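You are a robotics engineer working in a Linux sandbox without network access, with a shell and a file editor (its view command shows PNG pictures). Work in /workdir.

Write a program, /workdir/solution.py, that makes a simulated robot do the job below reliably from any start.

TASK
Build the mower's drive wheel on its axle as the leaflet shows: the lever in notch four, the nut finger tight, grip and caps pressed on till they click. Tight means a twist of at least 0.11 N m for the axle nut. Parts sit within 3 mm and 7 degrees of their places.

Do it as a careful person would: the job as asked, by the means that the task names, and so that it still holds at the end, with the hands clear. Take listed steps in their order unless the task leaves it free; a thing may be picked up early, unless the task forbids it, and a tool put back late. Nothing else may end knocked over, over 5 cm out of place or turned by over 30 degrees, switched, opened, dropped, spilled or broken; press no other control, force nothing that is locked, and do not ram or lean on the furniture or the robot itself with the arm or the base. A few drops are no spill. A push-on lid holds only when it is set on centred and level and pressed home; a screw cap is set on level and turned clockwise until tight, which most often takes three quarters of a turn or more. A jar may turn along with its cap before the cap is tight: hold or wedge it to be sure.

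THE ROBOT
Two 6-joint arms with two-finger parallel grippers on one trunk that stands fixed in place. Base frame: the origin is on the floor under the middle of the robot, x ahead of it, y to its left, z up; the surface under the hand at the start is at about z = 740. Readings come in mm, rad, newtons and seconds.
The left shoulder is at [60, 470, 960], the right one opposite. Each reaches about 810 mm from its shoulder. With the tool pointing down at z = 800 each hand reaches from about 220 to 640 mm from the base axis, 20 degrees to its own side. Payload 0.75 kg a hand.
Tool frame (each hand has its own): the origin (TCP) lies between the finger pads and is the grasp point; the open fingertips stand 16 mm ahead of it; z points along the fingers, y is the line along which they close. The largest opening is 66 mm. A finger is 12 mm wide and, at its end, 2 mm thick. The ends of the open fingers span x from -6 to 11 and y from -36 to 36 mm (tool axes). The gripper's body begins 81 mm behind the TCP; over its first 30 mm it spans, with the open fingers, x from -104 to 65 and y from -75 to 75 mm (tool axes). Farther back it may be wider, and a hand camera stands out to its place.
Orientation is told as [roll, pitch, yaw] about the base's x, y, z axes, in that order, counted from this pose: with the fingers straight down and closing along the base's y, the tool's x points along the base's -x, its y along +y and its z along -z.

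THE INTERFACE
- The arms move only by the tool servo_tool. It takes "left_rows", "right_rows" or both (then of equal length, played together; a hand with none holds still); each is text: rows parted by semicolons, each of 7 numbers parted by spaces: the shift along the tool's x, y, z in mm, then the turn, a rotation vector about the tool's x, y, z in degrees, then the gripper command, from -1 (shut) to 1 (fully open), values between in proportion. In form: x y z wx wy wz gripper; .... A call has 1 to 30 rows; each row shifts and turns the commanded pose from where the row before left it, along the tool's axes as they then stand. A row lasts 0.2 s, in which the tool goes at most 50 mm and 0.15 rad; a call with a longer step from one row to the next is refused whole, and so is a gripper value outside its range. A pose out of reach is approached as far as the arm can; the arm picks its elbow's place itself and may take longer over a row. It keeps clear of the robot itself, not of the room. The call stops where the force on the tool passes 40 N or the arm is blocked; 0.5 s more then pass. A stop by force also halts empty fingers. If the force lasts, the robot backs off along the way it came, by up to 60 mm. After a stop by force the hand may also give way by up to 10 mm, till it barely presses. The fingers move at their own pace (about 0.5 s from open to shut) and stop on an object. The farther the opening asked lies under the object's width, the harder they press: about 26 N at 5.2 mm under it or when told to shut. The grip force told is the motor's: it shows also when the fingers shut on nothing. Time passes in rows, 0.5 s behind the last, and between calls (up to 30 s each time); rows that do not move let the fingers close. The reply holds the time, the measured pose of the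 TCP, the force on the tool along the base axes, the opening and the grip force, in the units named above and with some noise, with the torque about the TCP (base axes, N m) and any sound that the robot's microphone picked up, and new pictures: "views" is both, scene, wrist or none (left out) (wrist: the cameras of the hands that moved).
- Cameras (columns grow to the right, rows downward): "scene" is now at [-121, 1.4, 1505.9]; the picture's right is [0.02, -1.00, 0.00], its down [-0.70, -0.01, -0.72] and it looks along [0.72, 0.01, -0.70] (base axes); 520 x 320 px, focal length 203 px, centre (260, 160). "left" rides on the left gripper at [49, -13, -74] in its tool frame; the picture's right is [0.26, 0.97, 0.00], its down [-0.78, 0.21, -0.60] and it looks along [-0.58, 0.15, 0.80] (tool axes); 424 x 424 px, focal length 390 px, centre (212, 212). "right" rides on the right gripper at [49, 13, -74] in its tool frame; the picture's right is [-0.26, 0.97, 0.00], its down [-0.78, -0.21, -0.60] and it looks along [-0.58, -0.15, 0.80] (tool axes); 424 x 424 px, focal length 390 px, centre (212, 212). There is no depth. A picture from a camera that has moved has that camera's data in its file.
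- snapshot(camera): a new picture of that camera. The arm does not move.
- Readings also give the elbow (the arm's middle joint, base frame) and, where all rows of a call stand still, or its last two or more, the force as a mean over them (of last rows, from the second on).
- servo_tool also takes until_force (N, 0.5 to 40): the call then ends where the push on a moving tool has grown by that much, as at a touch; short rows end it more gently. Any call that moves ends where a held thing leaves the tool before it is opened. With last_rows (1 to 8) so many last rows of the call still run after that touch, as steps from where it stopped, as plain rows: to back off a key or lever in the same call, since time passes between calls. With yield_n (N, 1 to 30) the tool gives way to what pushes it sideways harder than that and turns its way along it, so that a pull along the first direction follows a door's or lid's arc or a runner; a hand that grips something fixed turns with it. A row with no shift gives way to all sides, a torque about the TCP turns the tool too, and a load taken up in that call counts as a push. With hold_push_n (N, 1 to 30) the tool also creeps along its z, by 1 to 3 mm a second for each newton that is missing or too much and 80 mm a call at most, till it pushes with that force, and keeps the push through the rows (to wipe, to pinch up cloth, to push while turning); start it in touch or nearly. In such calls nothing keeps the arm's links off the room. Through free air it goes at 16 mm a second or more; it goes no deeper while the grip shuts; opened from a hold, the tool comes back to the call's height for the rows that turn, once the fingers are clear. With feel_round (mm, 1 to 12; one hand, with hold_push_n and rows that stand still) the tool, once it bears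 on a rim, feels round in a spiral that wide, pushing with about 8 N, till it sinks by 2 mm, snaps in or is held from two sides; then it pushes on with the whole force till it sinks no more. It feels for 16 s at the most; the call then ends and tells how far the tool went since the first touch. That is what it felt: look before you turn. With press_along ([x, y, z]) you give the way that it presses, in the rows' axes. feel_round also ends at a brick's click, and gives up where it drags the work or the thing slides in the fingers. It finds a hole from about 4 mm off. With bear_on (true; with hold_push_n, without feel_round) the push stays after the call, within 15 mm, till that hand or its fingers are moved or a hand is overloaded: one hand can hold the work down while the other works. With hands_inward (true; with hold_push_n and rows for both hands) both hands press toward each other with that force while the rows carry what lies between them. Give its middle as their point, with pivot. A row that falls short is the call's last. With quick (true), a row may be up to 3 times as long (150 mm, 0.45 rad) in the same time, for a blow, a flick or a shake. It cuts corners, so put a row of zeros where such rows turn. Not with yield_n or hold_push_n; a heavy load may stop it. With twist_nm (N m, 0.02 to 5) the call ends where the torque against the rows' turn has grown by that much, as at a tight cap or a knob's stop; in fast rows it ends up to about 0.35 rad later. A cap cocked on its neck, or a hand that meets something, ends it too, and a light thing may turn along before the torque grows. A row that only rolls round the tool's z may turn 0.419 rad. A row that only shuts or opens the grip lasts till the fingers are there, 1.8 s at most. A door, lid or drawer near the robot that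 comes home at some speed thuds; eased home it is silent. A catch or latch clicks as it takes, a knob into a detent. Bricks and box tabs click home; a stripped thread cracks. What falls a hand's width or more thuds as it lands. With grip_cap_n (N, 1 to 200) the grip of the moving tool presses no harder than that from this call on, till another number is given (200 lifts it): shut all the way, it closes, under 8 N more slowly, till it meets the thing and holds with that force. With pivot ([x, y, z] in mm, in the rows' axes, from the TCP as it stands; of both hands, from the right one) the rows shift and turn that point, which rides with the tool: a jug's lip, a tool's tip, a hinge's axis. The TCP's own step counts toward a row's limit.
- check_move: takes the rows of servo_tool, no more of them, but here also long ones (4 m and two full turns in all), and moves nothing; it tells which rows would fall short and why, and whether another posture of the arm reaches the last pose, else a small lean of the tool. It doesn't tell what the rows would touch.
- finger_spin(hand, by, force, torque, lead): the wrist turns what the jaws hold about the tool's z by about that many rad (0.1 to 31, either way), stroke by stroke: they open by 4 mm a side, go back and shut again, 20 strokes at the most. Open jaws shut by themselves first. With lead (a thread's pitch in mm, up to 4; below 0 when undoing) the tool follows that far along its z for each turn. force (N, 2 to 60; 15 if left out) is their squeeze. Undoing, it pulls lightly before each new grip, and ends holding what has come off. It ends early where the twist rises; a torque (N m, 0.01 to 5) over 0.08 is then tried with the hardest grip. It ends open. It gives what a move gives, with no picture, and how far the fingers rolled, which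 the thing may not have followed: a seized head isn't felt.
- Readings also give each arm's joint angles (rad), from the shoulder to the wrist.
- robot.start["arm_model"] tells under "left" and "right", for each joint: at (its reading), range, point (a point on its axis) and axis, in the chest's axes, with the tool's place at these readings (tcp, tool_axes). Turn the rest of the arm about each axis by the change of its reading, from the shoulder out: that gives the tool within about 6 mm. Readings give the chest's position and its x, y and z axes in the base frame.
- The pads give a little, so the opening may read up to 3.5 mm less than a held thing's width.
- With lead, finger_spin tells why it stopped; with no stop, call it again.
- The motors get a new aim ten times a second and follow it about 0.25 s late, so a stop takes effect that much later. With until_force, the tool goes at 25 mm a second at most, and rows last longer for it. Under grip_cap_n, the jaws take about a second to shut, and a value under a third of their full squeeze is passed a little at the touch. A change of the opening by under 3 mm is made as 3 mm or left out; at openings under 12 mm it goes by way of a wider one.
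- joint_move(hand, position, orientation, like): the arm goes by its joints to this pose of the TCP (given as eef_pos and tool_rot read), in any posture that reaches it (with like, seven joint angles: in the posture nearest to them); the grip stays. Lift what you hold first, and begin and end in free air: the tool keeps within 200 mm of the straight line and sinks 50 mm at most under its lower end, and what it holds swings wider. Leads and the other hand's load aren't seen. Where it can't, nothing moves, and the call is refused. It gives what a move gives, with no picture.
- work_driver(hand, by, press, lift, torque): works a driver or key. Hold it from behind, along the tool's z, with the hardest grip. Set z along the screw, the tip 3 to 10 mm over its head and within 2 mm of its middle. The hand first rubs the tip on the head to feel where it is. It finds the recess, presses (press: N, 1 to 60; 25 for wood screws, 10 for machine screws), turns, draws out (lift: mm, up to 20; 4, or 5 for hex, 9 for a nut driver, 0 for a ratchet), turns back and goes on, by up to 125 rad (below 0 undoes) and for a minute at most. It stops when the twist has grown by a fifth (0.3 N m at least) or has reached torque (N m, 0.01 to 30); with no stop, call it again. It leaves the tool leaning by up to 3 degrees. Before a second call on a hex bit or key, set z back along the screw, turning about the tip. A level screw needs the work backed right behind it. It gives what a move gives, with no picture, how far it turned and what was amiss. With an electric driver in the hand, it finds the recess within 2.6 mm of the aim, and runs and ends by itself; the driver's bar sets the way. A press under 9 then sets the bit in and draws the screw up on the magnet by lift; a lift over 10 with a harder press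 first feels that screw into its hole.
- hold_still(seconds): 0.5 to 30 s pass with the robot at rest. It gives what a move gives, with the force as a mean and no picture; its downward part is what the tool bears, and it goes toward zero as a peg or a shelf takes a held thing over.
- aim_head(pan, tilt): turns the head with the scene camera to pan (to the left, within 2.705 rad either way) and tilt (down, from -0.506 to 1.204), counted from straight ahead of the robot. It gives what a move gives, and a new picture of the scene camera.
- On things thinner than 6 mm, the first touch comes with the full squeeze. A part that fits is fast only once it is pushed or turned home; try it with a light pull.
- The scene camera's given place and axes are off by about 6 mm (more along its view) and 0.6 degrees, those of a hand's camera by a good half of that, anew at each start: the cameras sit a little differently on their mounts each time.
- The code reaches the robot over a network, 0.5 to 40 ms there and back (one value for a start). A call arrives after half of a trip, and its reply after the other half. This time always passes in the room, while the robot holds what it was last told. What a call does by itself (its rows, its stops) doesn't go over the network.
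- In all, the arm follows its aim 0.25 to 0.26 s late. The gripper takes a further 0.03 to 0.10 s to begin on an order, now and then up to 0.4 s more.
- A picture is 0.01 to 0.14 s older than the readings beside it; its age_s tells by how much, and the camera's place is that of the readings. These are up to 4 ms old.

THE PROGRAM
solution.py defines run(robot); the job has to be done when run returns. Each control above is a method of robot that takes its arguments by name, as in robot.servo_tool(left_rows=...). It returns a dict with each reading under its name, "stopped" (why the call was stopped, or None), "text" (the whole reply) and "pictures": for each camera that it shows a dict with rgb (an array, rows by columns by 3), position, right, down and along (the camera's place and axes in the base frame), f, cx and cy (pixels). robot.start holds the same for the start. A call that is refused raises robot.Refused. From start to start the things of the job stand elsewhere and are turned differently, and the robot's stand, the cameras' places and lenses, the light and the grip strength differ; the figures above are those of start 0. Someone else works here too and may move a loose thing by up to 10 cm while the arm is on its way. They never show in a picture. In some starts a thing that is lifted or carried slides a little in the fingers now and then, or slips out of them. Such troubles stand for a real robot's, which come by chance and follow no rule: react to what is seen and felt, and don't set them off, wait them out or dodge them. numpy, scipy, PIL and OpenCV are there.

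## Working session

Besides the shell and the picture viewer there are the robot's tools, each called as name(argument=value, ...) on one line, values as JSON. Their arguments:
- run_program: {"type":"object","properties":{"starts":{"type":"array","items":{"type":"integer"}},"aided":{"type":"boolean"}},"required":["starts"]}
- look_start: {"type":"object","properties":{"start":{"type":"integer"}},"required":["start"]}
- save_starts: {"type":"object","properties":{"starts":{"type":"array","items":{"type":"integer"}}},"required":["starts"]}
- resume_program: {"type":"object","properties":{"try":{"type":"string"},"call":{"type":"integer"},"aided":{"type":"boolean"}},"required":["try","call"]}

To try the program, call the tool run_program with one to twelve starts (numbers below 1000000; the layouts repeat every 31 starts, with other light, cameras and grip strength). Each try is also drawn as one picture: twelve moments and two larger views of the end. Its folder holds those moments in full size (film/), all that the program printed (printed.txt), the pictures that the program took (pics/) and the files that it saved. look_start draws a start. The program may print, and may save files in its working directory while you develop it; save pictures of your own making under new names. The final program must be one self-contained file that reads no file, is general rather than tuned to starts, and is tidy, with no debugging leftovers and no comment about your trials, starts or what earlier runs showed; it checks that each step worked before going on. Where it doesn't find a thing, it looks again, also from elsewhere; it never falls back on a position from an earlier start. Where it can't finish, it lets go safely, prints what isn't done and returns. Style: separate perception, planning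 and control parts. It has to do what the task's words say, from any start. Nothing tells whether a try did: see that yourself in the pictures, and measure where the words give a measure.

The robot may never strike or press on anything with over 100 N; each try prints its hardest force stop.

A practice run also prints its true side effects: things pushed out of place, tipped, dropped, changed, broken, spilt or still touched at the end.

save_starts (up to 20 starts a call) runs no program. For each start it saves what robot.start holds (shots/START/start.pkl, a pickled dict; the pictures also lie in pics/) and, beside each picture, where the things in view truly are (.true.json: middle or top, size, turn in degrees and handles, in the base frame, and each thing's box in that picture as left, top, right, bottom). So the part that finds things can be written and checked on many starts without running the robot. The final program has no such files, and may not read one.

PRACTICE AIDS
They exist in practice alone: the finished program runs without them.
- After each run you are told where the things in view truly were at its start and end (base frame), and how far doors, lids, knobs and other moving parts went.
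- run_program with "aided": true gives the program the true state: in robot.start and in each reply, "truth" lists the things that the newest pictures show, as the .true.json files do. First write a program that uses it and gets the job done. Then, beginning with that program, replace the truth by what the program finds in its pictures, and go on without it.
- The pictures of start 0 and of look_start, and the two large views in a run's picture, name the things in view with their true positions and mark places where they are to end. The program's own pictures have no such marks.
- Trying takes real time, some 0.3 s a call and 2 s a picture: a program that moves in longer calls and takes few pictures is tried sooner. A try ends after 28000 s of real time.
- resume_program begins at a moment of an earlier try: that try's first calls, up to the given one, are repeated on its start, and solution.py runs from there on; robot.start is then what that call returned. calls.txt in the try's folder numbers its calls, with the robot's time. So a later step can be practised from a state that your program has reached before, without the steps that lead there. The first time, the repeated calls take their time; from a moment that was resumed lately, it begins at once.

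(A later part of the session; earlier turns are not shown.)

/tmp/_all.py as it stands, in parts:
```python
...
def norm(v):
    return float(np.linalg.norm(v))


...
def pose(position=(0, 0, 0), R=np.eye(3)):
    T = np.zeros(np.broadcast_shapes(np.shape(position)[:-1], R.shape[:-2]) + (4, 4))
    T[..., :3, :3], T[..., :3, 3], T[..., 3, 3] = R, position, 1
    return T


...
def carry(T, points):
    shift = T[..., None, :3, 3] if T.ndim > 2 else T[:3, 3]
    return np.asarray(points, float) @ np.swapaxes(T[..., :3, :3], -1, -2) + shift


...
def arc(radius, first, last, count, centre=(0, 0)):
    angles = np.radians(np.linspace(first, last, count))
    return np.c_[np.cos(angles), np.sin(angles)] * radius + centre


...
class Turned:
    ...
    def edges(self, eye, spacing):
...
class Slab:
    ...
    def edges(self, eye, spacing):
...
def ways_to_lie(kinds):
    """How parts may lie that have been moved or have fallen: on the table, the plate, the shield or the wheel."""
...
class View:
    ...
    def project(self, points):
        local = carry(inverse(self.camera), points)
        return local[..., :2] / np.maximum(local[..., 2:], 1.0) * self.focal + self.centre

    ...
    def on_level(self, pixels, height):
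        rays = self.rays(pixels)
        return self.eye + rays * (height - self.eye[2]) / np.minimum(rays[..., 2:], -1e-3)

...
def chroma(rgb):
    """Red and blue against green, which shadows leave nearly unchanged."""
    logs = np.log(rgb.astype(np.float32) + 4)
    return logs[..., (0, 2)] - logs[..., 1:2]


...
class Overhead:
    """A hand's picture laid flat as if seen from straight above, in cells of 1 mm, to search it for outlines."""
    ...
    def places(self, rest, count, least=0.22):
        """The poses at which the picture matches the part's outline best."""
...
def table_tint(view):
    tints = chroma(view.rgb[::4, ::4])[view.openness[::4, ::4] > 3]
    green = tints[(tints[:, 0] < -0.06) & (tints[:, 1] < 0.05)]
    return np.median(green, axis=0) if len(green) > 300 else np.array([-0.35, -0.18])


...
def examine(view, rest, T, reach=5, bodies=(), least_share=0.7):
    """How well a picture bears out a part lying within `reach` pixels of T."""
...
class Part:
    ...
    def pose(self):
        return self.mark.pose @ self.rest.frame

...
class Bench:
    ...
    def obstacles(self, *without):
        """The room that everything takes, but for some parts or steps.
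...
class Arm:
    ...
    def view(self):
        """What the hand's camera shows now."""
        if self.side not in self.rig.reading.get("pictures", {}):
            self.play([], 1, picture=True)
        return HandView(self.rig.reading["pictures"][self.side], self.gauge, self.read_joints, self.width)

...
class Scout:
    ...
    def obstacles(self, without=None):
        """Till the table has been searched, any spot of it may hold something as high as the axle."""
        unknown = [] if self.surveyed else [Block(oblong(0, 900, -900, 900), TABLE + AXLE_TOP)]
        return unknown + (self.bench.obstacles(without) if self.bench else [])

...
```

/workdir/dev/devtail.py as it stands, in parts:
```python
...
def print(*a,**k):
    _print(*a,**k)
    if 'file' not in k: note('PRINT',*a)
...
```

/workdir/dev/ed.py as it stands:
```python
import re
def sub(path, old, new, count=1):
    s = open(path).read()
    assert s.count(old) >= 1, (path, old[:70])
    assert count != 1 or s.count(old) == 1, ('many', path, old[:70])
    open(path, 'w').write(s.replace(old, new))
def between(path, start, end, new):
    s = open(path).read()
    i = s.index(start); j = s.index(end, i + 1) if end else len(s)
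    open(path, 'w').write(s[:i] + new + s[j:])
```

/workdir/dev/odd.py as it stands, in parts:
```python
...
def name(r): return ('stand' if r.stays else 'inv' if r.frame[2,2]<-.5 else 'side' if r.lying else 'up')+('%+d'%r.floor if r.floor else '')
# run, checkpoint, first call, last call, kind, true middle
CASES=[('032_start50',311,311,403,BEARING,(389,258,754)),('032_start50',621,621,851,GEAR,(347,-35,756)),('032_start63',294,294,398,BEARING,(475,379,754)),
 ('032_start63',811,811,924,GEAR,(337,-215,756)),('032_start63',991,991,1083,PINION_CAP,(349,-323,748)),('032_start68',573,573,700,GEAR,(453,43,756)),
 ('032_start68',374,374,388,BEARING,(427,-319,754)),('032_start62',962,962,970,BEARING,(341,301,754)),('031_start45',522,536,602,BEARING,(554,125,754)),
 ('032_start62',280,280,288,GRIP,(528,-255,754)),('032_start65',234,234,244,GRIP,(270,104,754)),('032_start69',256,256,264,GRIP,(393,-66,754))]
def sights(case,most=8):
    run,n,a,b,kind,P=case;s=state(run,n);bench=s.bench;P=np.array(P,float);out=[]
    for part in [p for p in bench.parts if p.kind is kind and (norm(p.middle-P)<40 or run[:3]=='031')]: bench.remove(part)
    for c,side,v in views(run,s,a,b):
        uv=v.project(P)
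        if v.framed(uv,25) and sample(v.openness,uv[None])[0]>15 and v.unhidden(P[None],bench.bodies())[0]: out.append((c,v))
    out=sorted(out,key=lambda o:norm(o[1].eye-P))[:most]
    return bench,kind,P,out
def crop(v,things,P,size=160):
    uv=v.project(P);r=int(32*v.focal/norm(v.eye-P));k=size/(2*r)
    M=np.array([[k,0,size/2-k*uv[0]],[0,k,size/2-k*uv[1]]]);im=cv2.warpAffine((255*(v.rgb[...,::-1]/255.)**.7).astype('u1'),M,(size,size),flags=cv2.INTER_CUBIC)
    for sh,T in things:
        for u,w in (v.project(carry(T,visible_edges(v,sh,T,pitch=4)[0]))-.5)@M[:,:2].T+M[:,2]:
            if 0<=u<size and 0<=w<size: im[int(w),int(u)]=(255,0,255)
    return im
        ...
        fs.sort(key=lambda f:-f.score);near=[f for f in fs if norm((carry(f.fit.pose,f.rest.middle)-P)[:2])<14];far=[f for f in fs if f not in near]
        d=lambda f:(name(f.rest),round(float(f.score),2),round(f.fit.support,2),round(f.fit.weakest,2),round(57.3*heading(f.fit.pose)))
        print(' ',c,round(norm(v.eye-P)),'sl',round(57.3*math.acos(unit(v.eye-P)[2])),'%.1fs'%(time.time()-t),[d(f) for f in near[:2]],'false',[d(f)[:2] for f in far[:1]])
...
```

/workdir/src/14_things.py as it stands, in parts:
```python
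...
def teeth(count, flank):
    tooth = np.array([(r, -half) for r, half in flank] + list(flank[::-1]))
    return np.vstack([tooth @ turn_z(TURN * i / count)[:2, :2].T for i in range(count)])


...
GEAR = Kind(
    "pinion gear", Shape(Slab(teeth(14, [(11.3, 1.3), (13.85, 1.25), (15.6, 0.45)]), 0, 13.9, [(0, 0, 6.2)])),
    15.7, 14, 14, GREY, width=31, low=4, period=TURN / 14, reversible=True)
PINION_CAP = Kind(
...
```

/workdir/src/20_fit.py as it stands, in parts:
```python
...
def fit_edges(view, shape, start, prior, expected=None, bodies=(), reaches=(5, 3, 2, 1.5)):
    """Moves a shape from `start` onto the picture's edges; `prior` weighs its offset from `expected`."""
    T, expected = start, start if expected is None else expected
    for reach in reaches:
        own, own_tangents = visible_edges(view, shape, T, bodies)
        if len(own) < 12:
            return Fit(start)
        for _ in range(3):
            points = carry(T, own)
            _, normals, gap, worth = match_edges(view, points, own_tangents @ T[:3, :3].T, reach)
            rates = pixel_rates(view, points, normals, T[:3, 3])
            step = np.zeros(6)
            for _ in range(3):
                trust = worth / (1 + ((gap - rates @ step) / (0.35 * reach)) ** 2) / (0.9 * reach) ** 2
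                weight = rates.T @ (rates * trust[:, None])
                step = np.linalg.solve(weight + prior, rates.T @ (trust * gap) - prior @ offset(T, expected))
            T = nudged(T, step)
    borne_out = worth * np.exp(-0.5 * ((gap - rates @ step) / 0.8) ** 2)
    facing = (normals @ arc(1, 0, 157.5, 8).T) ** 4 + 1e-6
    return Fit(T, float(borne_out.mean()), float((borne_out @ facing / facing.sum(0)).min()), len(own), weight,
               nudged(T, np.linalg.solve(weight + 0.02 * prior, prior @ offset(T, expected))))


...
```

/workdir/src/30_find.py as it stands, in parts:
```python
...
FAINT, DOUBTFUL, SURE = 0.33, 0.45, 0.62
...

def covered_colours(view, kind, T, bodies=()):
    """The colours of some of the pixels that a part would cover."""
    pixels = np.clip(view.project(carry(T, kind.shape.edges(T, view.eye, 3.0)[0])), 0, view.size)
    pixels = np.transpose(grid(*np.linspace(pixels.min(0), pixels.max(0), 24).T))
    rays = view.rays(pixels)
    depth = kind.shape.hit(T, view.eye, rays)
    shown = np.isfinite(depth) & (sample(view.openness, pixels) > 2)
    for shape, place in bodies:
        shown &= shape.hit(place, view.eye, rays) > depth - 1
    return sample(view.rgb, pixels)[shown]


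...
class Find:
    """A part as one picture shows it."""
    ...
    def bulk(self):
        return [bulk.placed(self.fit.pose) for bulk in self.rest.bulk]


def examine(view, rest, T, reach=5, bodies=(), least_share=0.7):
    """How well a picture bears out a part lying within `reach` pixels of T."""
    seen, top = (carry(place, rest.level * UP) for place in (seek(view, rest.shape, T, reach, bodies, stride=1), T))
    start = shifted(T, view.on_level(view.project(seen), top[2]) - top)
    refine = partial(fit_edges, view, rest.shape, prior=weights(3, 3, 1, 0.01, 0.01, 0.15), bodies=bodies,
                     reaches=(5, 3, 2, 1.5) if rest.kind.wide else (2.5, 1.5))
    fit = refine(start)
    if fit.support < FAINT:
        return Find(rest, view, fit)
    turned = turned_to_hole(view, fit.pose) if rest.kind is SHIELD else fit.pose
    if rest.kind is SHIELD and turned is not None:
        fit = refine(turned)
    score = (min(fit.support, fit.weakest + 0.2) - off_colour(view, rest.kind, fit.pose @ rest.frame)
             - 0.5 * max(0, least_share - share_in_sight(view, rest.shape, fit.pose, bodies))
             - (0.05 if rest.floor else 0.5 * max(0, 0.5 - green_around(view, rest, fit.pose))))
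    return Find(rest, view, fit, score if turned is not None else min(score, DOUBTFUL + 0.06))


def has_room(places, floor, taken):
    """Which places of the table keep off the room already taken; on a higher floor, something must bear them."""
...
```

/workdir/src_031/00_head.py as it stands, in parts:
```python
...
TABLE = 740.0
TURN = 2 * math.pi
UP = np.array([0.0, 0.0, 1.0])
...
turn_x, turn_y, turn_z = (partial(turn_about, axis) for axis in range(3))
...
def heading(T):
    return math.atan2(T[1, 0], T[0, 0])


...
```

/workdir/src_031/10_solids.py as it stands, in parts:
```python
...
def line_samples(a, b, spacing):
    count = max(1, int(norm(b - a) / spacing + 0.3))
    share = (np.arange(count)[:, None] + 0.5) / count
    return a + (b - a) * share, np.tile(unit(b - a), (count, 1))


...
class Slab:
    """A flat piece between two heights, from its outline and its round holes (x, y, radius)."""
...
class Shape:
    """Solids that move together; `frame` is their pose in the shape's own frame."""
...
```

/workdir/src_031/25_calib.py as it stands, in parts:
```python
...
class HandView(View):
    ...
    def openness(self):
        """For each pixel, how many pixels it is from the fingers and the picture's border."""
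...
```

View /workdir/v/b.png

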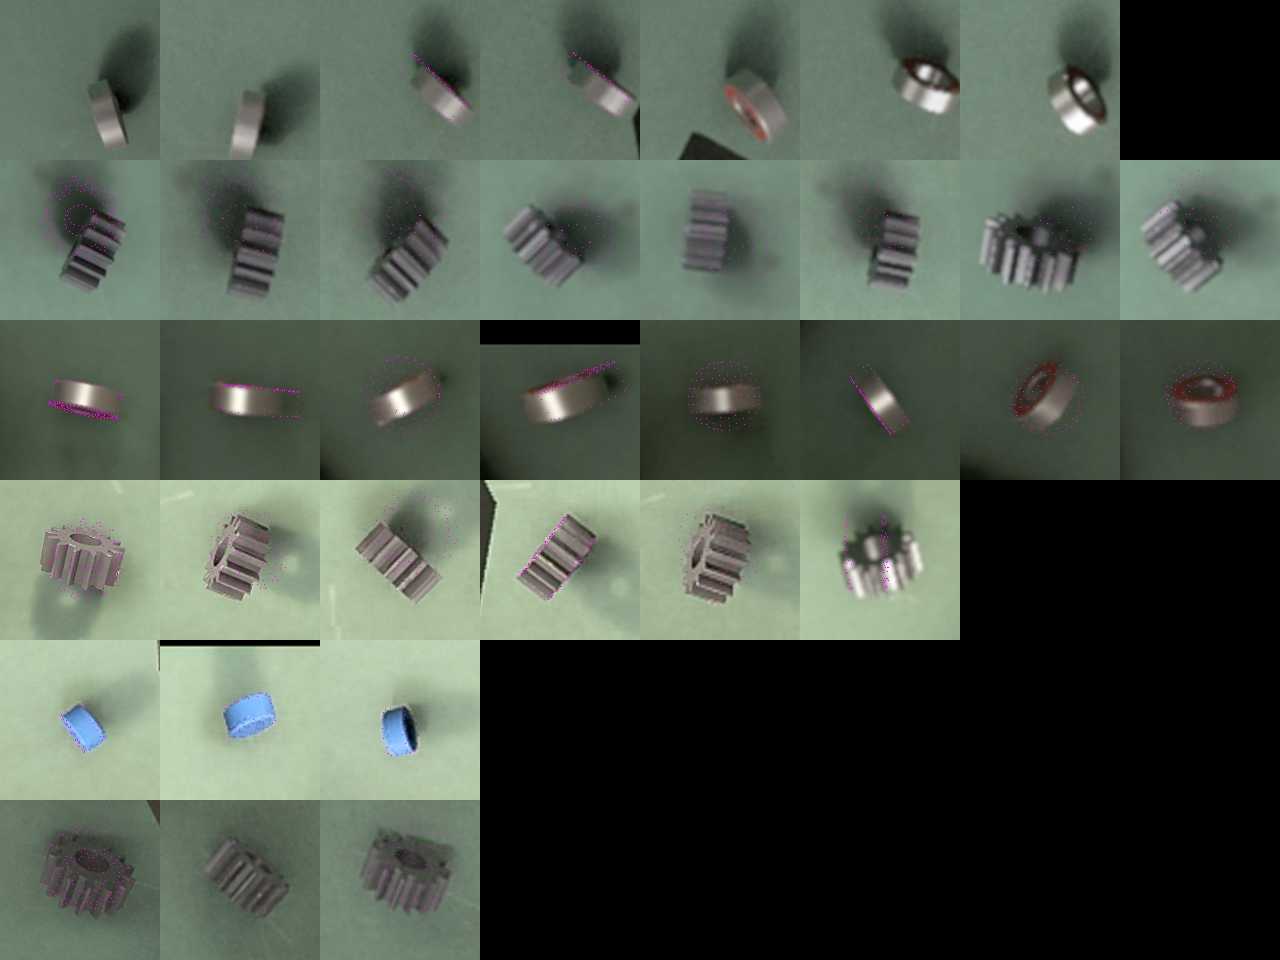

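```bash
cd /workdir && cat > /tmp/f.py <<'E'
__name__='x'
exec(open('/workdir/dev/odd.py').read())
row=[]
for i,cs in ((1,(747,675)),(0,(364,362,317)),(3,(819,815)),(5,(575,))):
    bench,kind,P,out=sights(CASES[i])
    for c,v in out:
        if c not in cs: continue
        ov=Overhead(v,bench.obstacles());fs=[examine(v,r,T) for r in ways_to_lie([kind]) for T in ov.places(r,5)]
        f=max([f for f in fs if norm((carry(f.fit.pose,f.rest.middle)-P)[:2])>=14],key=lambda f:f.score)
        print(c,name(f.rest),round(f.score,2),f.fit.count,f.fit.pose[:3,3]);row.append(crop(v,[(f.rest.shape,f.fit.pose)],carry(f.fit.pose,f.rest.middle)))
cv2.imwrite('/workdir/v/b.png',np.hstack(row))
E
python3 /tmp/f.py | head -c 2000; cat src/10_solids.py | head -c 9000
```

```text
747 side 0.92 91 [277.5  42.9 740. ]
675 side 0.48 152 [277.8  71.1 740. ]
317 side 0.45 77 [401.4 265.  740. ]
364 side 0.5 71 [407.4 263.5 740. ]
362 side 0.5 115 [405.3 264.2 740. ]
819 side+28 0.49 75 [411.6  11.  740. ]
815 side 0.53 126 [ 356.9 -122.   740.1]
575 side 0.47 140 [409.3 -15.6 740. ]

# ====================================================================== shapes

NEAR = 0.35


def line_samples(a, b, spacing):
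    count = max(1, int(norm(b - a) / spacing + 0.3))
    share = (np.arange(count)[:, None] + 0.5) / count
    return a + (b - a) * share, np.tile(unit(b - a), (count, 1))


def circle_samples(centre, radius, spacing):
    count = int(np.clip(2 * math.pi * radius / spacing, 10, 120))
    angles = np.arange(count) * 2 * math.pi / count
    c, s = np.cos(angles), np.sin(angles)
    return centre + radius * np.c_[c, s, 0 * c], np.c_[-s, c, 0 * c]


class Turned:
    """A solid of revolution about an upright axis, from its (radius, height) profile.

    The profile's corners listed in `faint` give no edges.
    """

    def __init__(self, profile, at=(0, 0), faint=()):
        self.profile = np.array(profile, float)
        self.at = np.array([at[0], at[1], 0.0])
        self.faint = faint

    def edges(self, eye, spacing):
        found = [circle_samples(self.at + z * UP, r, spacing)
                 for i, (r, z) in enumerate(self.profile) if r > 0 and i not in self.faint]
        eye = eye - self.at
        away, bearing = math.hypot(eye[0], eye[1]), math.atan2(eye[1], eye[0])
        for (r0, z0), (r1, z1) in zip(self.profile, self.profile[1:]):
            if z1 - z0 < 1.5:
                continue
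            cosine = (r0 + (r1 - r0) / (z1 - z0) * (eye[2] - z0)) / max(away, 1e-6)
            if abs(cosine) < 1:
                for side in (-1, 1):
                    angle = bearing + side * math.acos(cosine)
                    out = np.array([math.cos(angle), math.sin(angle), 0.0])
                    found.append(line_samples(self.at + out * r0 + z0 * UP,
                                              self.at + out * r1 + z1 * UP, spacing))
        return found

    def hit(self, origin, ray):
        """How far each ray goes till it meets the solid."""
        o, d = (origin - self.at)[:, None, :], ray[:, None, :]
        (r0, z0), (r1, z1) = self.profile[:-1].T, self.profile[1:].T
        dr, dz = r1 - r0, np.where(abs(z1 - z0) < 1e-3, 1e-3, z1 - z0)
        base, rate = r0 + dr / dz * (o[..., 2] - z0), dr / dz * d[..., 2]
        a = d[..., 0] ** 2 + d[..., 1] ** 2 - rate ** 2
        b = o[..., 0] * d[..., 0] + o[..., 1] * d[..., 1] - base * rate
        c = o[..., 0] ** 2 + o[..., 1] ** 2 - base ** 2
        a, square = np.where(abs(a) < 1e-12, 1e-12, a), b * b - a * c
        nearest = np.full(len(ray), np.inf)
        for sign in (-1, 1):
            t = (-b + sign * np.sqrt(np.maximum(square, 0))) / a
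            share = (o[..., 2] + t * d[..., 2] - z0) / dz
            real = (square > 0) & (t > NEAR) & (share >= 0) & (share <= 1)
            nearest = np.minimum(nearest, np.where(real, t, np.inf).min(1))
        return nearest


class Slab:
    """A flat piece between two heights, from its outline and its round holes (x, y, radius)."""

    GRAIN = 0.2

    def __init__(self, outline, low, high, holes=(), underside=True):
        self.outline, self.low, self.high = np.array(outline, float), low, high
        self.holes = holes
        self.levels = (low, high) if underside else (high,)
        self.corner = self.outline.min(0) - 1
        size = np.ceil((self.outline.max(0) + 1 - self.corner) / self.GRAIN).astype(int)
        self.mask = np.zeros(size[::-1], np.uint8)
        cv2.fillPoly(self.mask, [np.round((self.outline - self.corner) / self.GRAIN).astype(np.int32)], 1)
        for x, y, r in holes:
            centre = np.round(((x, y) - self.corner) / self.GRAIN).astype(int)
            cv2.circle(self.mask, tuple(centre.tolist()), round(r / self.GRAIN), 0, -1)
        self.mask = cv2.erode(self.mask, np.ones((3, 3), np.uint8))

    def edges(self, eye, spacing):
        ring = np.vstack([self.outline, self.outline[:1]])
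        way = np.r_[0, np.cumsum(np.linalg.norm(np.diff(ring, axis=0), axis=1))]
        count = max(12, int(way[-1] / spacing))
        at = (np.arange(count) + 0.5) * way[-1] / count
        side = np.searchsorted(way, at) - 1
        along = unit(np.diff(ring, axis=0))[side]
        points = ring[side] + along * (at - way[side])[:, None]
        found = []
        for z in self.levels:
            found.append((np.c_[points, np.full(count, z)], np.c_[along, np.zeros(count)]))
            found += [circle_samples(np.array([x, y, z]), r, spacing) for x, y, r in self.holes]
        if len(self.outline) <= 8:
            found += [line_samples(np.r_[p, self.low], np.r_[p, self.high], spacing) for p in self.outline]
        return found

    def hit(self, origin, ray):
        rise = np.where(abs(ray[:, 2]) < 1e-3, 1e-3, ray[:, 2])
        levels = np.linspace(self.low + 0.02, self.high - 0.02, 3 + int(self.high - self.low))
        t = (levels - origin[:, 2:]) / rise[:, None]
        cell = np.round((origin[:, None, :2] + t[..., None] * ray[:, None, :2] - self.corner) / self.GRAIN)
        cell = np.clip(cell, 0, np.array(self.mask.shape[::-1]) - 1).astype(int)
        solid = (self.mask[cell[..., 1], cell[..., 0]] > 0) & (t > NEAR)
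        return np.where(solid, t, np.inf).min(1)


class Wedge:
    """The convex hull of some corners; `lines` are the pairs of corners that show as edges."""

    def __init__(self, corners, lines=()):
        self.corners, self.lines = np.array(corners, float), lines
        self.faces = ConvexHull(self.corners).equations

    def edges(self, eye, spacing):
        return [line_samples(self.corners[a], self.corners[b], spacing) for a, b in self.lines]

    def hit(self, origin, ray):
        outside = origin @ self.faces[:, :3].T + self.faces[:, 3] + 0.05
        rate = ray @ self.faces[:, :3].T
        t = -outside / np.where(abs(rate) < 1e-9, 1e-9, rate)
        enter = np.maximum(np.where(rate < 0, t, -np.inf).max(1), NEAR)
        leave = np.where(rate >= 0, t, np.inf).min(1)
        return np.where(enter < leave, enter, np.inf)


class Placed:
    """A shape at a pose, as one solid of a larger shape."""

    def __init__(self, shape, T):
        self.shape, self.pose = shape, T

    def edges(self, eye, spacing):
        points, tangents = self.shape.edges(self.pose, eye, spacing)
        return [(carry(self.pose, points), tangents @ self.pose[:3, :3].T)]

    def hit(self, origin, ray):
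        return self.shape.hit(self.pose, origin, ray)


class Shape:
    """Solids that move together; `frame` is their pose in the shape's own frame."""

    def __init__(self, *solids, frame=np.eye(4)):
        self.solids, self.frame = solids, frame

    def hit(self, T, origin, ray):
        T = T @ self.frame
        origin = carry(inverse(T), np.broadcast_to(origin, ray.shape))
        ray = ray @ T[:3, :3]
        return np.min([solid.hit(origin, ray) for solid in self.solids], axis=0)

    def edges(self, T, eye, spacing):
        """Points on the shape's edges as seen from the eye, and their tangents, in its own frame."""
        eye = carry(inverse(T @ self.frame), eye)
        found = [edge for solid in self.solids for edge in solid.edges(eye, spacing)]
        points, tangents = (np.vstack(column) for column in zip(*found))
        return carry(self.frame, points), tangents @ self.frame[:3, :3].T
```

View /workdir/v/b.png

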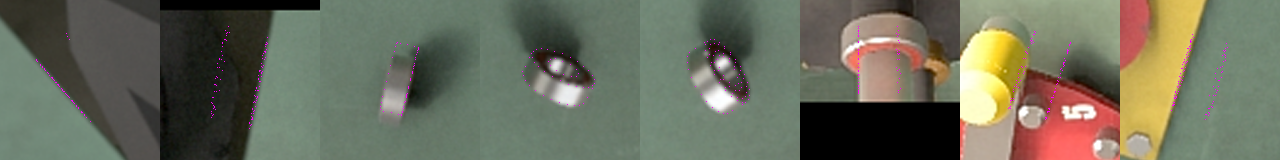

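```bash
cd /workdir && cp -r src src_032 && cat > /tmp/e.py <<'E'
exec(open('/workdir/dev/ed.py').read())
sub('src/10_solids.py','''    """A flat piece between two heights, from its outline and its round holes (x, y, radius)."""

    GRAIN = 0.2

    def __init__(self, outline, low, high, holes=(), underside=True):
        self.outline, self.low, self.high = np.array(outline, float), low, high
        self.holes = holes
''','''    """A flat piece between two heights, from its outline and its round holes (x, y, radius).

    The upright edges at the corners `ridges` show too; of a plain outline all do.
    """

    GRAIN = 0.2

    def __init__(self, outline, low, high, holes=(), underside=True, ridges=()):
        self.outline, self.low, self.high = np.array(outline, float), low, high
        self.holes, self.ridges = holes, self.outline if len(outline) <= 8 else ridges
''')
sub('src/10_solids.py','''        if len(self.outline) <= 8:
            found += [line_samples(np.r_[p, self.low], np.r_[p, self.high], spacing) for p in self.outline]
        return found
''','''        return found + [line_samples(np.r_[p, self.low], np.r_[p, self.high], spacing) for p in self.ridges]
''')
sub('src/14_things.py','''Shape(Slab(teeth(14, [(11.3, 1.3), (13.85, 1.25), (15.6, 0.45)]), 0, 13.9, [(0, 0, 6.2)])),
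''','''
    Shape(Slab(teeth(14, [(11.3, 1.3), (13.85, 1.25), (15.6, 0.45)]), 0, 13.9, [(0, 0, 6.2)],
               ridges=teeth(14, [(15.6, 0.45)])[::2])),
''')
sub('src/14_things.py','"pinion gear", \n','"pinion gear",\n')
sub('src/20_fit.py','''(borne_out @ facing / facing.sum(0)).min()''','''(borne_out @ facing / (facing.sum(0) + 0.5)).min()''')
sub('src/20_fit.py','''arc(1, 0, 157.5, 8).T) ** 4 + 1e-6''','''arc(1, 0, 157.5, 8).T) ** 4''')
E
python3 /tmp/e.py; cat > /tmp/g.py <<'E'
__name__='x'
exec(open('/workdir/dev/odd.py').read())
rows=[]
for i in (0,1,2,3,5,6,7,8):
    bench,kind,P,out=sights(CASES[i]);row=[]
    for c,v in out[:4]:
        a=crop(v,[],P);t=chroma(cv2.GaussianBlur(v.rgb,(0,0),.8))-table_tint(v);f=np.clip(np.linalg.norm(t/(0.16,0.2),axis=-1)-.5,0,1)
        v.rgb=np.repeat((255*f**(1/.7)).astype('u1')[...,None],3,2);row+=[a,crop(v,[],P)]
    rows.append(np.hstack(row+[np.zeros((160,160,3),'u1')]*(8-len(row))))
cv2.imwrite('/workdir/v/b.png',cv2.resize(np.vstack(rows),None,fx=.75,fy=.75))
E
python3 /tmp/g.py | head -c 1000
```

```text
(no output)
```

View /workdir/v/b.png

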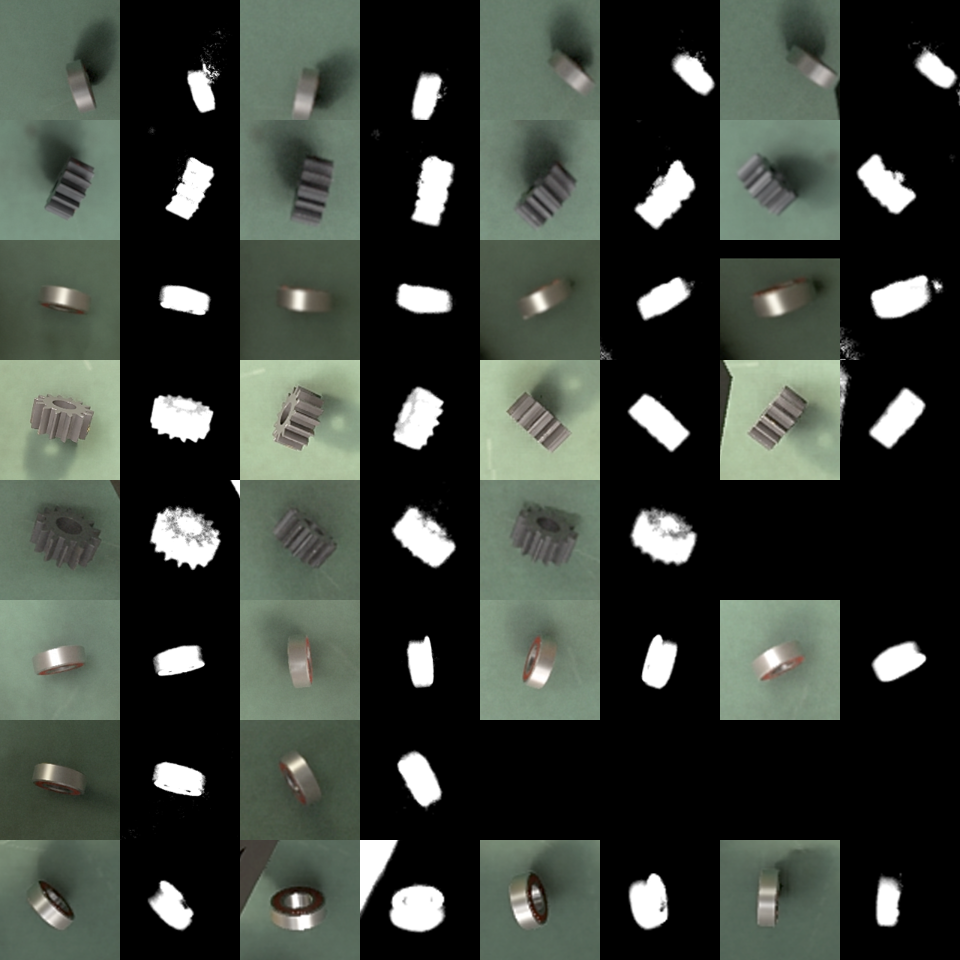

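```bash
cd /workdir && cat > /tmp/e.py <<'E'
exec(open('/workdir/dev/ed.py').read())
sub('src/30_find.py','''def covered_colours(view, kind, T, bodies=()):''','''@lru_cache(4)
def blobs_of(view):
    """The outlines of the patches that stand out whole from the table's colour."""
    tint = chroma(cv2.GaussianBlur(view.rgb, (0, 0), 0.8)) - table_tint(view)
    mask = (np.linalg.norm(tint / (0.16, 0.2), axis=-1) > 1.2) & (view.openness > 1)
    mask = cv2.morphologyEx(mask.astype(np.uint8), cv2.MORPH_OPEN, np.ones((3, 3), np.uint8))
    outlines = [line[:, 0] for line in cv2.findContours(mask, cv2.RETR_LIST, cv2.CHAIN_APPROX_NONE)[0]]
    return [cv2.convexHull(line + np.float32(0.5))[:, 0].astype(np.float32) for line in outlines
            if cv2.contourArea(line, True) < -40 and view.openness[line[:, 1], line[:, 0]].min() > 3]


def silhouette(view, rest, T):
    return cv2.convexHull(view.project(carry(T, rest.shape.edges(T, view.eye, 3.0)[0])).astype(np.float32))[:, 0]


def centroid(outline):
    moments = cv2.moments(outline)
    return np.array([moments["m10"], moments["m01"]]) / moments["m00"]


def overlap(one, other):
    """The share of two convex outlines' area that they have in common."""
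    common = cv2.intersectConvexConvex(one, other)[0]
    return common / (cv2.contourArea(one) + cv2.contourArea(other) - common)


def blob_places(view, rest, taken):
    """The poses at which a small part's silhouette is most like one of the patches on the table."""
    found, turns = [], np.arange(0, rest.period if rest.lying else 0, 0.1) if rest.period == TURN else [0.0]
    for blob in blobs_of(view):
        middle = view.on_level(centroid(blob), TABLE + rest.bulk[0].top / 2)
        size = math.sqrt(cv2.contourArea(blob)) * norm(middle - view.eye) / view.focal
        if not 0.5 < size / rest.kind.radius < 3.5 or not has_room(middle * (1, 1, 0) + TABLE * UP, 0, taken):
            continue
        poses, likeness = pose((*middle[:2], TABLE), turn_z(np.array(turns))), []
        for T in poses:
            T[:3, 3] += middle - view.on_level(centroid(silhouette(view, rest, T)), middle[2])
            likeness.append(overlap(silhouette(view, rest, T), blob))
        likeness = np.array(likeness)
        found += list(poses[(likeness >= np.maximum(np.roll(likeness, 1), np.roll(likeness, -1)))
                            & (likeness > max(0.6, likeness.max() - 0.1))])
    return found


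def covered_colours(view, kind, T, bodies=()):''')
E
python3 /tmp/e.py; sed -n 1,30p src/00_head.py | grep import; grep -n "openness" -B2 -A10 src/25_calib.py | head -50
```

```text
import math
import re
from contextlib import suppress
from dataclasses import dataclass, field, replace
from functools import cache, cached_property, partial, reduce
import cv2
import numpy as np
from numpy.lib.stride_tricks import sliding_window_view
from scipy.linalg import block_diag
from scipy.spatial import ConvexHull, cKDTree
53-
54-    @cached_property
55:    def openness(self):
56-        """For each pixel, how many pixels it is from the fingers and the picture's border."""
57-        mask = np.pad(np.ones(self.size[::-1] - 2, np.uint8), 1)
58-        for finger in self.screens[0][0].solids:
59-            corners = self.project(carry(self.tool, finger.corners)).astype(np.int32)
60-            cv2.fillConvexPoly(mask, cv2.convexHull(corners), 0)
61-        return cv2.distanceTransform(mask, cv2.DIST_L2, 3)
62-
63-
64-class Mark:
65-    """The pose of something that stands still; `prior` weighs its offset from where it was first taken to be."""
```

```bash
cd /workdir && cat > /tmp/e.py <<'E'
exec(open('/workdir/dev/ed.py').read())
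sub('src/00_head.py','cached_property, partial','cached_property, lru_cache, partial')
sub('src/30_find.py','''    return Find(rest, view, fit, score if turned is not None else min(score, DOUBTFUL + 0.06))
''','''    if rest.lying and not rest.inverted and not rest.floor:
        outline = silhouette(view, rest, fit.pose)
        score += np.interp(max((overlap(outline, blob) for blob in blobs_of(view)), default=0), (0.65, 0.85), (0, 0.25))
    return Find(rest, view, fit, score if turned is not None else min(score, DOUBTFUL + 0.06))
''')
sub('dev/odd.py','''fs=[examine(v,r,T) for r in ways_to_lie([kind]) for T in ov.places(r,5)]''','''fs=[examine(v,r,T) for r in ways_to_lie([kind]) for T in ov.places(r,5)]+[examine(v,r,T,2) for r in ways_to_lie([kind]) if not r.floor for T in blob_places(v,r,bench.obstacles())]''')
sub('dev/odd.py','(389,258,754)','(405,264,754)')
sub('dev/odd.py','(347,-35,756)','(353,-36,756)')
sub('dev/odd.py','round(57.3*heading(f.fit.pose)))','round(57.3*heading(f.fit.pose)),round(max([overlap(silhouette(v,f.rest,f.fit.pose),b) for b in blobs_of(v)]+[0]),2))')
sub('dev/odd.py','most=8','most=5')
E
python3 /tmp/e.py; python3 dev/odd.py 0 1 2 3 5 7 8 9 10 11 2>&1 | head -c 9000
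```

```text
0 ('032_start50', 311) ball bearing
Traceback (most recent call last):
  File "/workdir/dev/odd.py", line 29, in <module>
    t=time.time();ov=Overhead(v,bench.obstacles());fs=[examine(v,r,T) for r in ways_to_lie([kind]) for T in ov.places(r,5)]+[examine(v,r,T,2) for r in ways_to_lie([kind]) if not r.floor for T in blob_places(v,r,bench.obstacles())]
                                                       ~~~~~~~^^^^^^^
  File "/tmp/_all.py", line 1226, in examine
    score += np.interp(max((overlap(outline, blob) for blob in blobs_of(view)), default=0), (0.65, 0.85), (0, 0.25))
                                                               ~~~~~~~~^^^^^^
  File "/tmp/_all.py", line 1099, in blobs_of
    return [cv2.convexHull(line + np.float32(0.5))[:, 0].astype(np.float32) for line in outlines
            ~~~~~~~~~~~~~~^^^^^^^^^^^^^^^^^^^^^^^^
cv2.error: OpenCV(4.12.0) /io/opencv/modules/imgproc/src/convhull.cpp:143: error: (-215:Assertion failed) total >= 0 && (depth == CV_32F || depth == CV_32S) in function 'convexHull'
```

```bash
cd /workdir && cat > /tmp/e.py <<'E'
exec(open('/workdir/dev/ed.py').read())
sub('src/30_find.py','cv2.convexHull(line + np.float32(0.5))[:, 0].astype(np.float32) for','cv2.convexHull(line.astype(np.float32) + 0.5)[:, 0] for')
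E
python3 /tmp/e.py; python3 dev/odd.py 0 1 2 3 5 7 8 9 10 11 2>&1 | head -c 9000
```

```text
0 ('032_start50', 311) ball bearing
  315 153 sl 19 0.7s [('side', 0.37, 0.35, 0.24, 85, 0.75), ('side', 0.35, 0.42, 0.12, -88, 0.77)] false [('up', 0.0)]
  370 288 sl 3 0.7s [('side', 0.47, 0.56, 0.3, 89, 0.71), ('side', 0.46, 0.57, 0.3, -91, 0.71)] false [('side', 0.18)]
  317 292 sl 4 0.5s [('side', 0.55, 0.8, 0.38, 88, 0.71), ('side', 0.55, 0.73, 0.38, -92, 0.71)] false [('up', 0.0)]
  313 295 sl 6 0.6s [('side', 0.5, 0.75, 0.34, 88, 0.7), ('side', 0.49, 0.67, 0.33, -92, 0.7)] false [('up', 0.01)]
  367 313 sl 23 0.7s [('side', 0.46, 0.63, 0.4, -93, 0.0), ('up', 0.0, 0.17, 0.14, 0, 0.0)] false [('side+18', 0.25)]
1 ('032_start50', 621) pinion gear
  625 149 sl 19 1.2s [('side', 0.67, 0.42, 0.39, 0, 0.85), ('side', 0.67, 0.42, 0.4, 1, 0.85)] false [('up', 0.0)]
  798 285 sl 15 1.2s [('side', 0.7, 0.52, 0.51, 0, 0.79), ('side', 0.69, 0.52, 0.49, 0, 0.79)] false [('side', 0.3)]
  760 287 sl 15 1.3s [('side', 0.62, 0.46, 0.39, 1, 0.78), ('side', 0.62, 0.46, 0.39, 1, 0.78)] false [('side', 0.35)]
  747 292 sl 14 1.3s [('side', 0.62, 0.46, 0.42, 180, 0.78), ('side', 0.62, 0.45, 0.41, 179, 0.79)] false [('side+18', 0.32)]
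  785 300 sl 17 1.3s [('side', 0.72, 0.47, 0.45, -178, 0.85), ('side', 0.68, 0.43, 0.39, 2, 0.85)] false [('up', 0.0)]
2 ('032_start63', 294) ball bearing
  294 166 sl 13 0.5s [('side', 0.51, 0.42, 0.15, -2, 0.87), ('side', 0.5, 0.42, 0.15, -2, 0.87)] false [('up', 0.0)]
  304 291 sl 3 0.4s [('side', 0.38, 0.5, 0.15, 0, 0.75), ('side', 0.36, 0.54, 0.12, 179, 0.76)] false [('up', 0.0)]
  359 292 sl 5 0.4s [('side', 0.55, 0.57, 0.28, -179, 0.78), ('side', 0.54, 0.53, 0.28, 0, 0.78)] false [('side', 0.17)]
  352 301 sl 21 0.4s [('side', 0.64, 0.52, 0.33, 178, 0.81), ('side', 0.6, 0.48, 0.32, -2, 0.81)] false [('side', 0.0)]
  296 304 sl 14 0.5s [('side', 0.58, 0.58, 0.3, -2, 0.79), ('side', 0.56, 0.62, 0.29, 178, 0.79)] false [('side', 0.24)]
3 ('032_start63', 811) pinion gear
  817 153 sl 21 1.1s [('side', 0.96, 0.71, 0.69, 136, 0.94), ('side', 0.96, 0.71, 0.69, 135, 0.94)] false [('side', 0.0)]
  819 221 sl 34 1.4s [('side', 0.96, 0.71, 0.66, 136, 0.85), ('side', 0.89, 0.64, 0.59, -44, 0.85)] false [('side+28', 0.39)]
  878 296 sl 11 1.1s [('side', 1.01, 0.76, 0.7, -45, 0.88), ('side', 0.97, 0.72, 0.64, 135, 0.88)] false [('up+18', 0.18)]
  815 320 sl 27 1.4s [('side', 0.97, 0.74, 0.72, 136, 0.83), ('side', 0.94, 0.72, 0.69, -44, 0.83)] false [('side', 0.46)]
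  813 349 sl 35 1.3s [('side', 0.81, 0.67, 0.6, -44, 0.76), ('side', 0.79, 0.57, 0.48, 144, 0.82)] false [('up+18', 0.02)]
5 ('032_start68', 573) pinion gear
  577 187 sl 45 1.2s [('up', 0.0, 0.18, 0.17, 1, 0.69), ('side', 0.0, 0.21, 0.19, 100, 0.61)] false [('side', 0.22)]
  582 302 sl 27 1.1s [('side', 0.66, 0.41, 0.32, 178, 0.86), ('side', 0.64, 0.39, 0.33, -1, 0.85)] false [('side', 0.28)]
  575 339 sl 35 1.3s [('up', 0.0, 0.3, 0.23, -2, 0.52), ('side', 0.0, 0.3, 0.29, -91, 0.56)] false [('side', 0.25)]
7 ('032_start62', 962) ball bearing
  962 143 sl 12 0.7s [('side', 0.75, 0.55, 0.36, 134, 0.88), ('side', 0.71, 0.52, 0.37, -45, 0.88)] false []
  964 298 sl 10 0.5s [('side', 0.68, 0.54, 0.28, -46, 0.88), ('side', 0.66, 0.54, 0.26, -46, 0.88)] false [('up+18', 0.19)]
8 ('031_start45', 522) ball bearing
  544 323 sl 27 1.0s [('side', 0.9, 0.79, 0.59, -71, 0.83), ('side', 0.81, 0.71, 0.54, 110, 0.83)] false [('up', 0.23)]
  575 343 sl 36 0.8s [('side', 0.97, 0.77, 0.58, -69, 0.9), ('side', 0.78, 0.58, 0.46, 110, 0.9)] false [('side', 0.33)]
  597 346 sl 34 1.0s [('side', 0.93, 0.79, 0.62, -71, 0.84), ('side', 0.81, 0.68, 0.54, 110, 0.83)] false [('side', 0.21)]
  541 355 sl 35 1.0s [('side', 0.59, 0.8, 0.51, -73, 0.66), ('side', 0.41, 0.63, 0.39, -74, 0.31)] false [('side', 0.11)]
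  601 359 sl 36 1.1s [('side', 0.54, 0.67, 0.49, -75, 0.62), ('side', 0.33, 0.57, 0.23, 112, 0.68)] false [('side+71', 0.52)]
9 ('032_start62', 280) lever grip
  281 134 sl 12 0.9s [('up', 0.68, 0.68, 0.63, 0, 0.91), ('up', 0.67, 0.67, 0.62, 0, 0.91)] false [('side', 0.0)]
  288 163 sl 31 1.1s [('up', 0.68, 0.68, 0.64, 0, 0.9), ('up', 0.68, 0.68, 0.64, 0, 0.9)] false [('up', 0.0)]
  284 164 sl 14 1.0s [('up', 0.64, 0.64, 0.57, 0, 0.9), ('up', 0.64, 0.64, 0.56, -1, 0.9)] false [('side', 0.0)]
  287 230 sl 26 0.9s [('inv', 0.66, 0.66, 0.61, 0, 0.88), ('up', 0.66, 0.66, 0.61, 0, 0.86)] false [('up', 0.0)]
  282 291 sl 12 0.8s [('inv', 0.65, 0.65, 0.56, 0, 0.85), ('inv', 0.65, 0.65, 0.56, 0, 0.85)] false [('up', 0.0)]
10 ('032_start65', 234) lever grip
  234 137 sl 9 1.0s [('up', 0.74, 0.74, 0.72, 0, 0.9), ('up', 0.73, 0.73, 0.72, 0, 0.9)] false [('side', 0.29)]
  244 160 sl 36 1.0s [('side', 0.81, 0.56, 0.52, -169, 0.88), ('inv', 0.75, 0.75, 0.69, 0, 0.89)] false [('inv', 0.4)]
  238 163 sl 6 0.9s [('up', 0.72, 0.72, 0.7, 1, 0.87), ('up', 0.72, 0.72, 0.7, 1, 0.87)] false [('side', 0.38)]
  243 232 sl 23 1.0s [('up', 0.75, 0.75, 0.72, 0, 0.88), ('up', 0.75, 0.75, 0.72, 0, 0.88)] false [('side', 0.38)]
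  236 330 sl 31 1.0s [('side', 0.76, 0.51, 0.4, -157, 0.86), ('inv', 0.74, 0.74, 0.69, 0, 0.84)] false [('up', 0.39)]
11 ('032_start69', 256) lever grip
  264 160 sl 30 1.2s [('inv', 0.75, 0.75, 0.71, 0, 0.92), ('inv', 0.75, 0.75, 0.71, 0, 0.92)] false [('side', 0.19)]
  260 162 sl 17 1.2s [('up', 0.75, 0.75, 0.68, 0, 0.9), ('up', 0.75, 0.75, 0.68, 0, 0.9)] false [('side+28', 0.1)]
  263 234 sl 18 1.3s [('up', 0.74, 0.74, 0.67, 0, 0.86), ('up', 0.74, 0.74, 0.67, 0, 0.86)] false [('inv+28', 0.28)]
  258 358 sl 40 1.1s [('up', 0.83, 0.83, 0.8, 0, 0.03), ('inv', 0.83, 0.83, 0.8, 0, 0.03)] false [('side+18', 0.4)]
```

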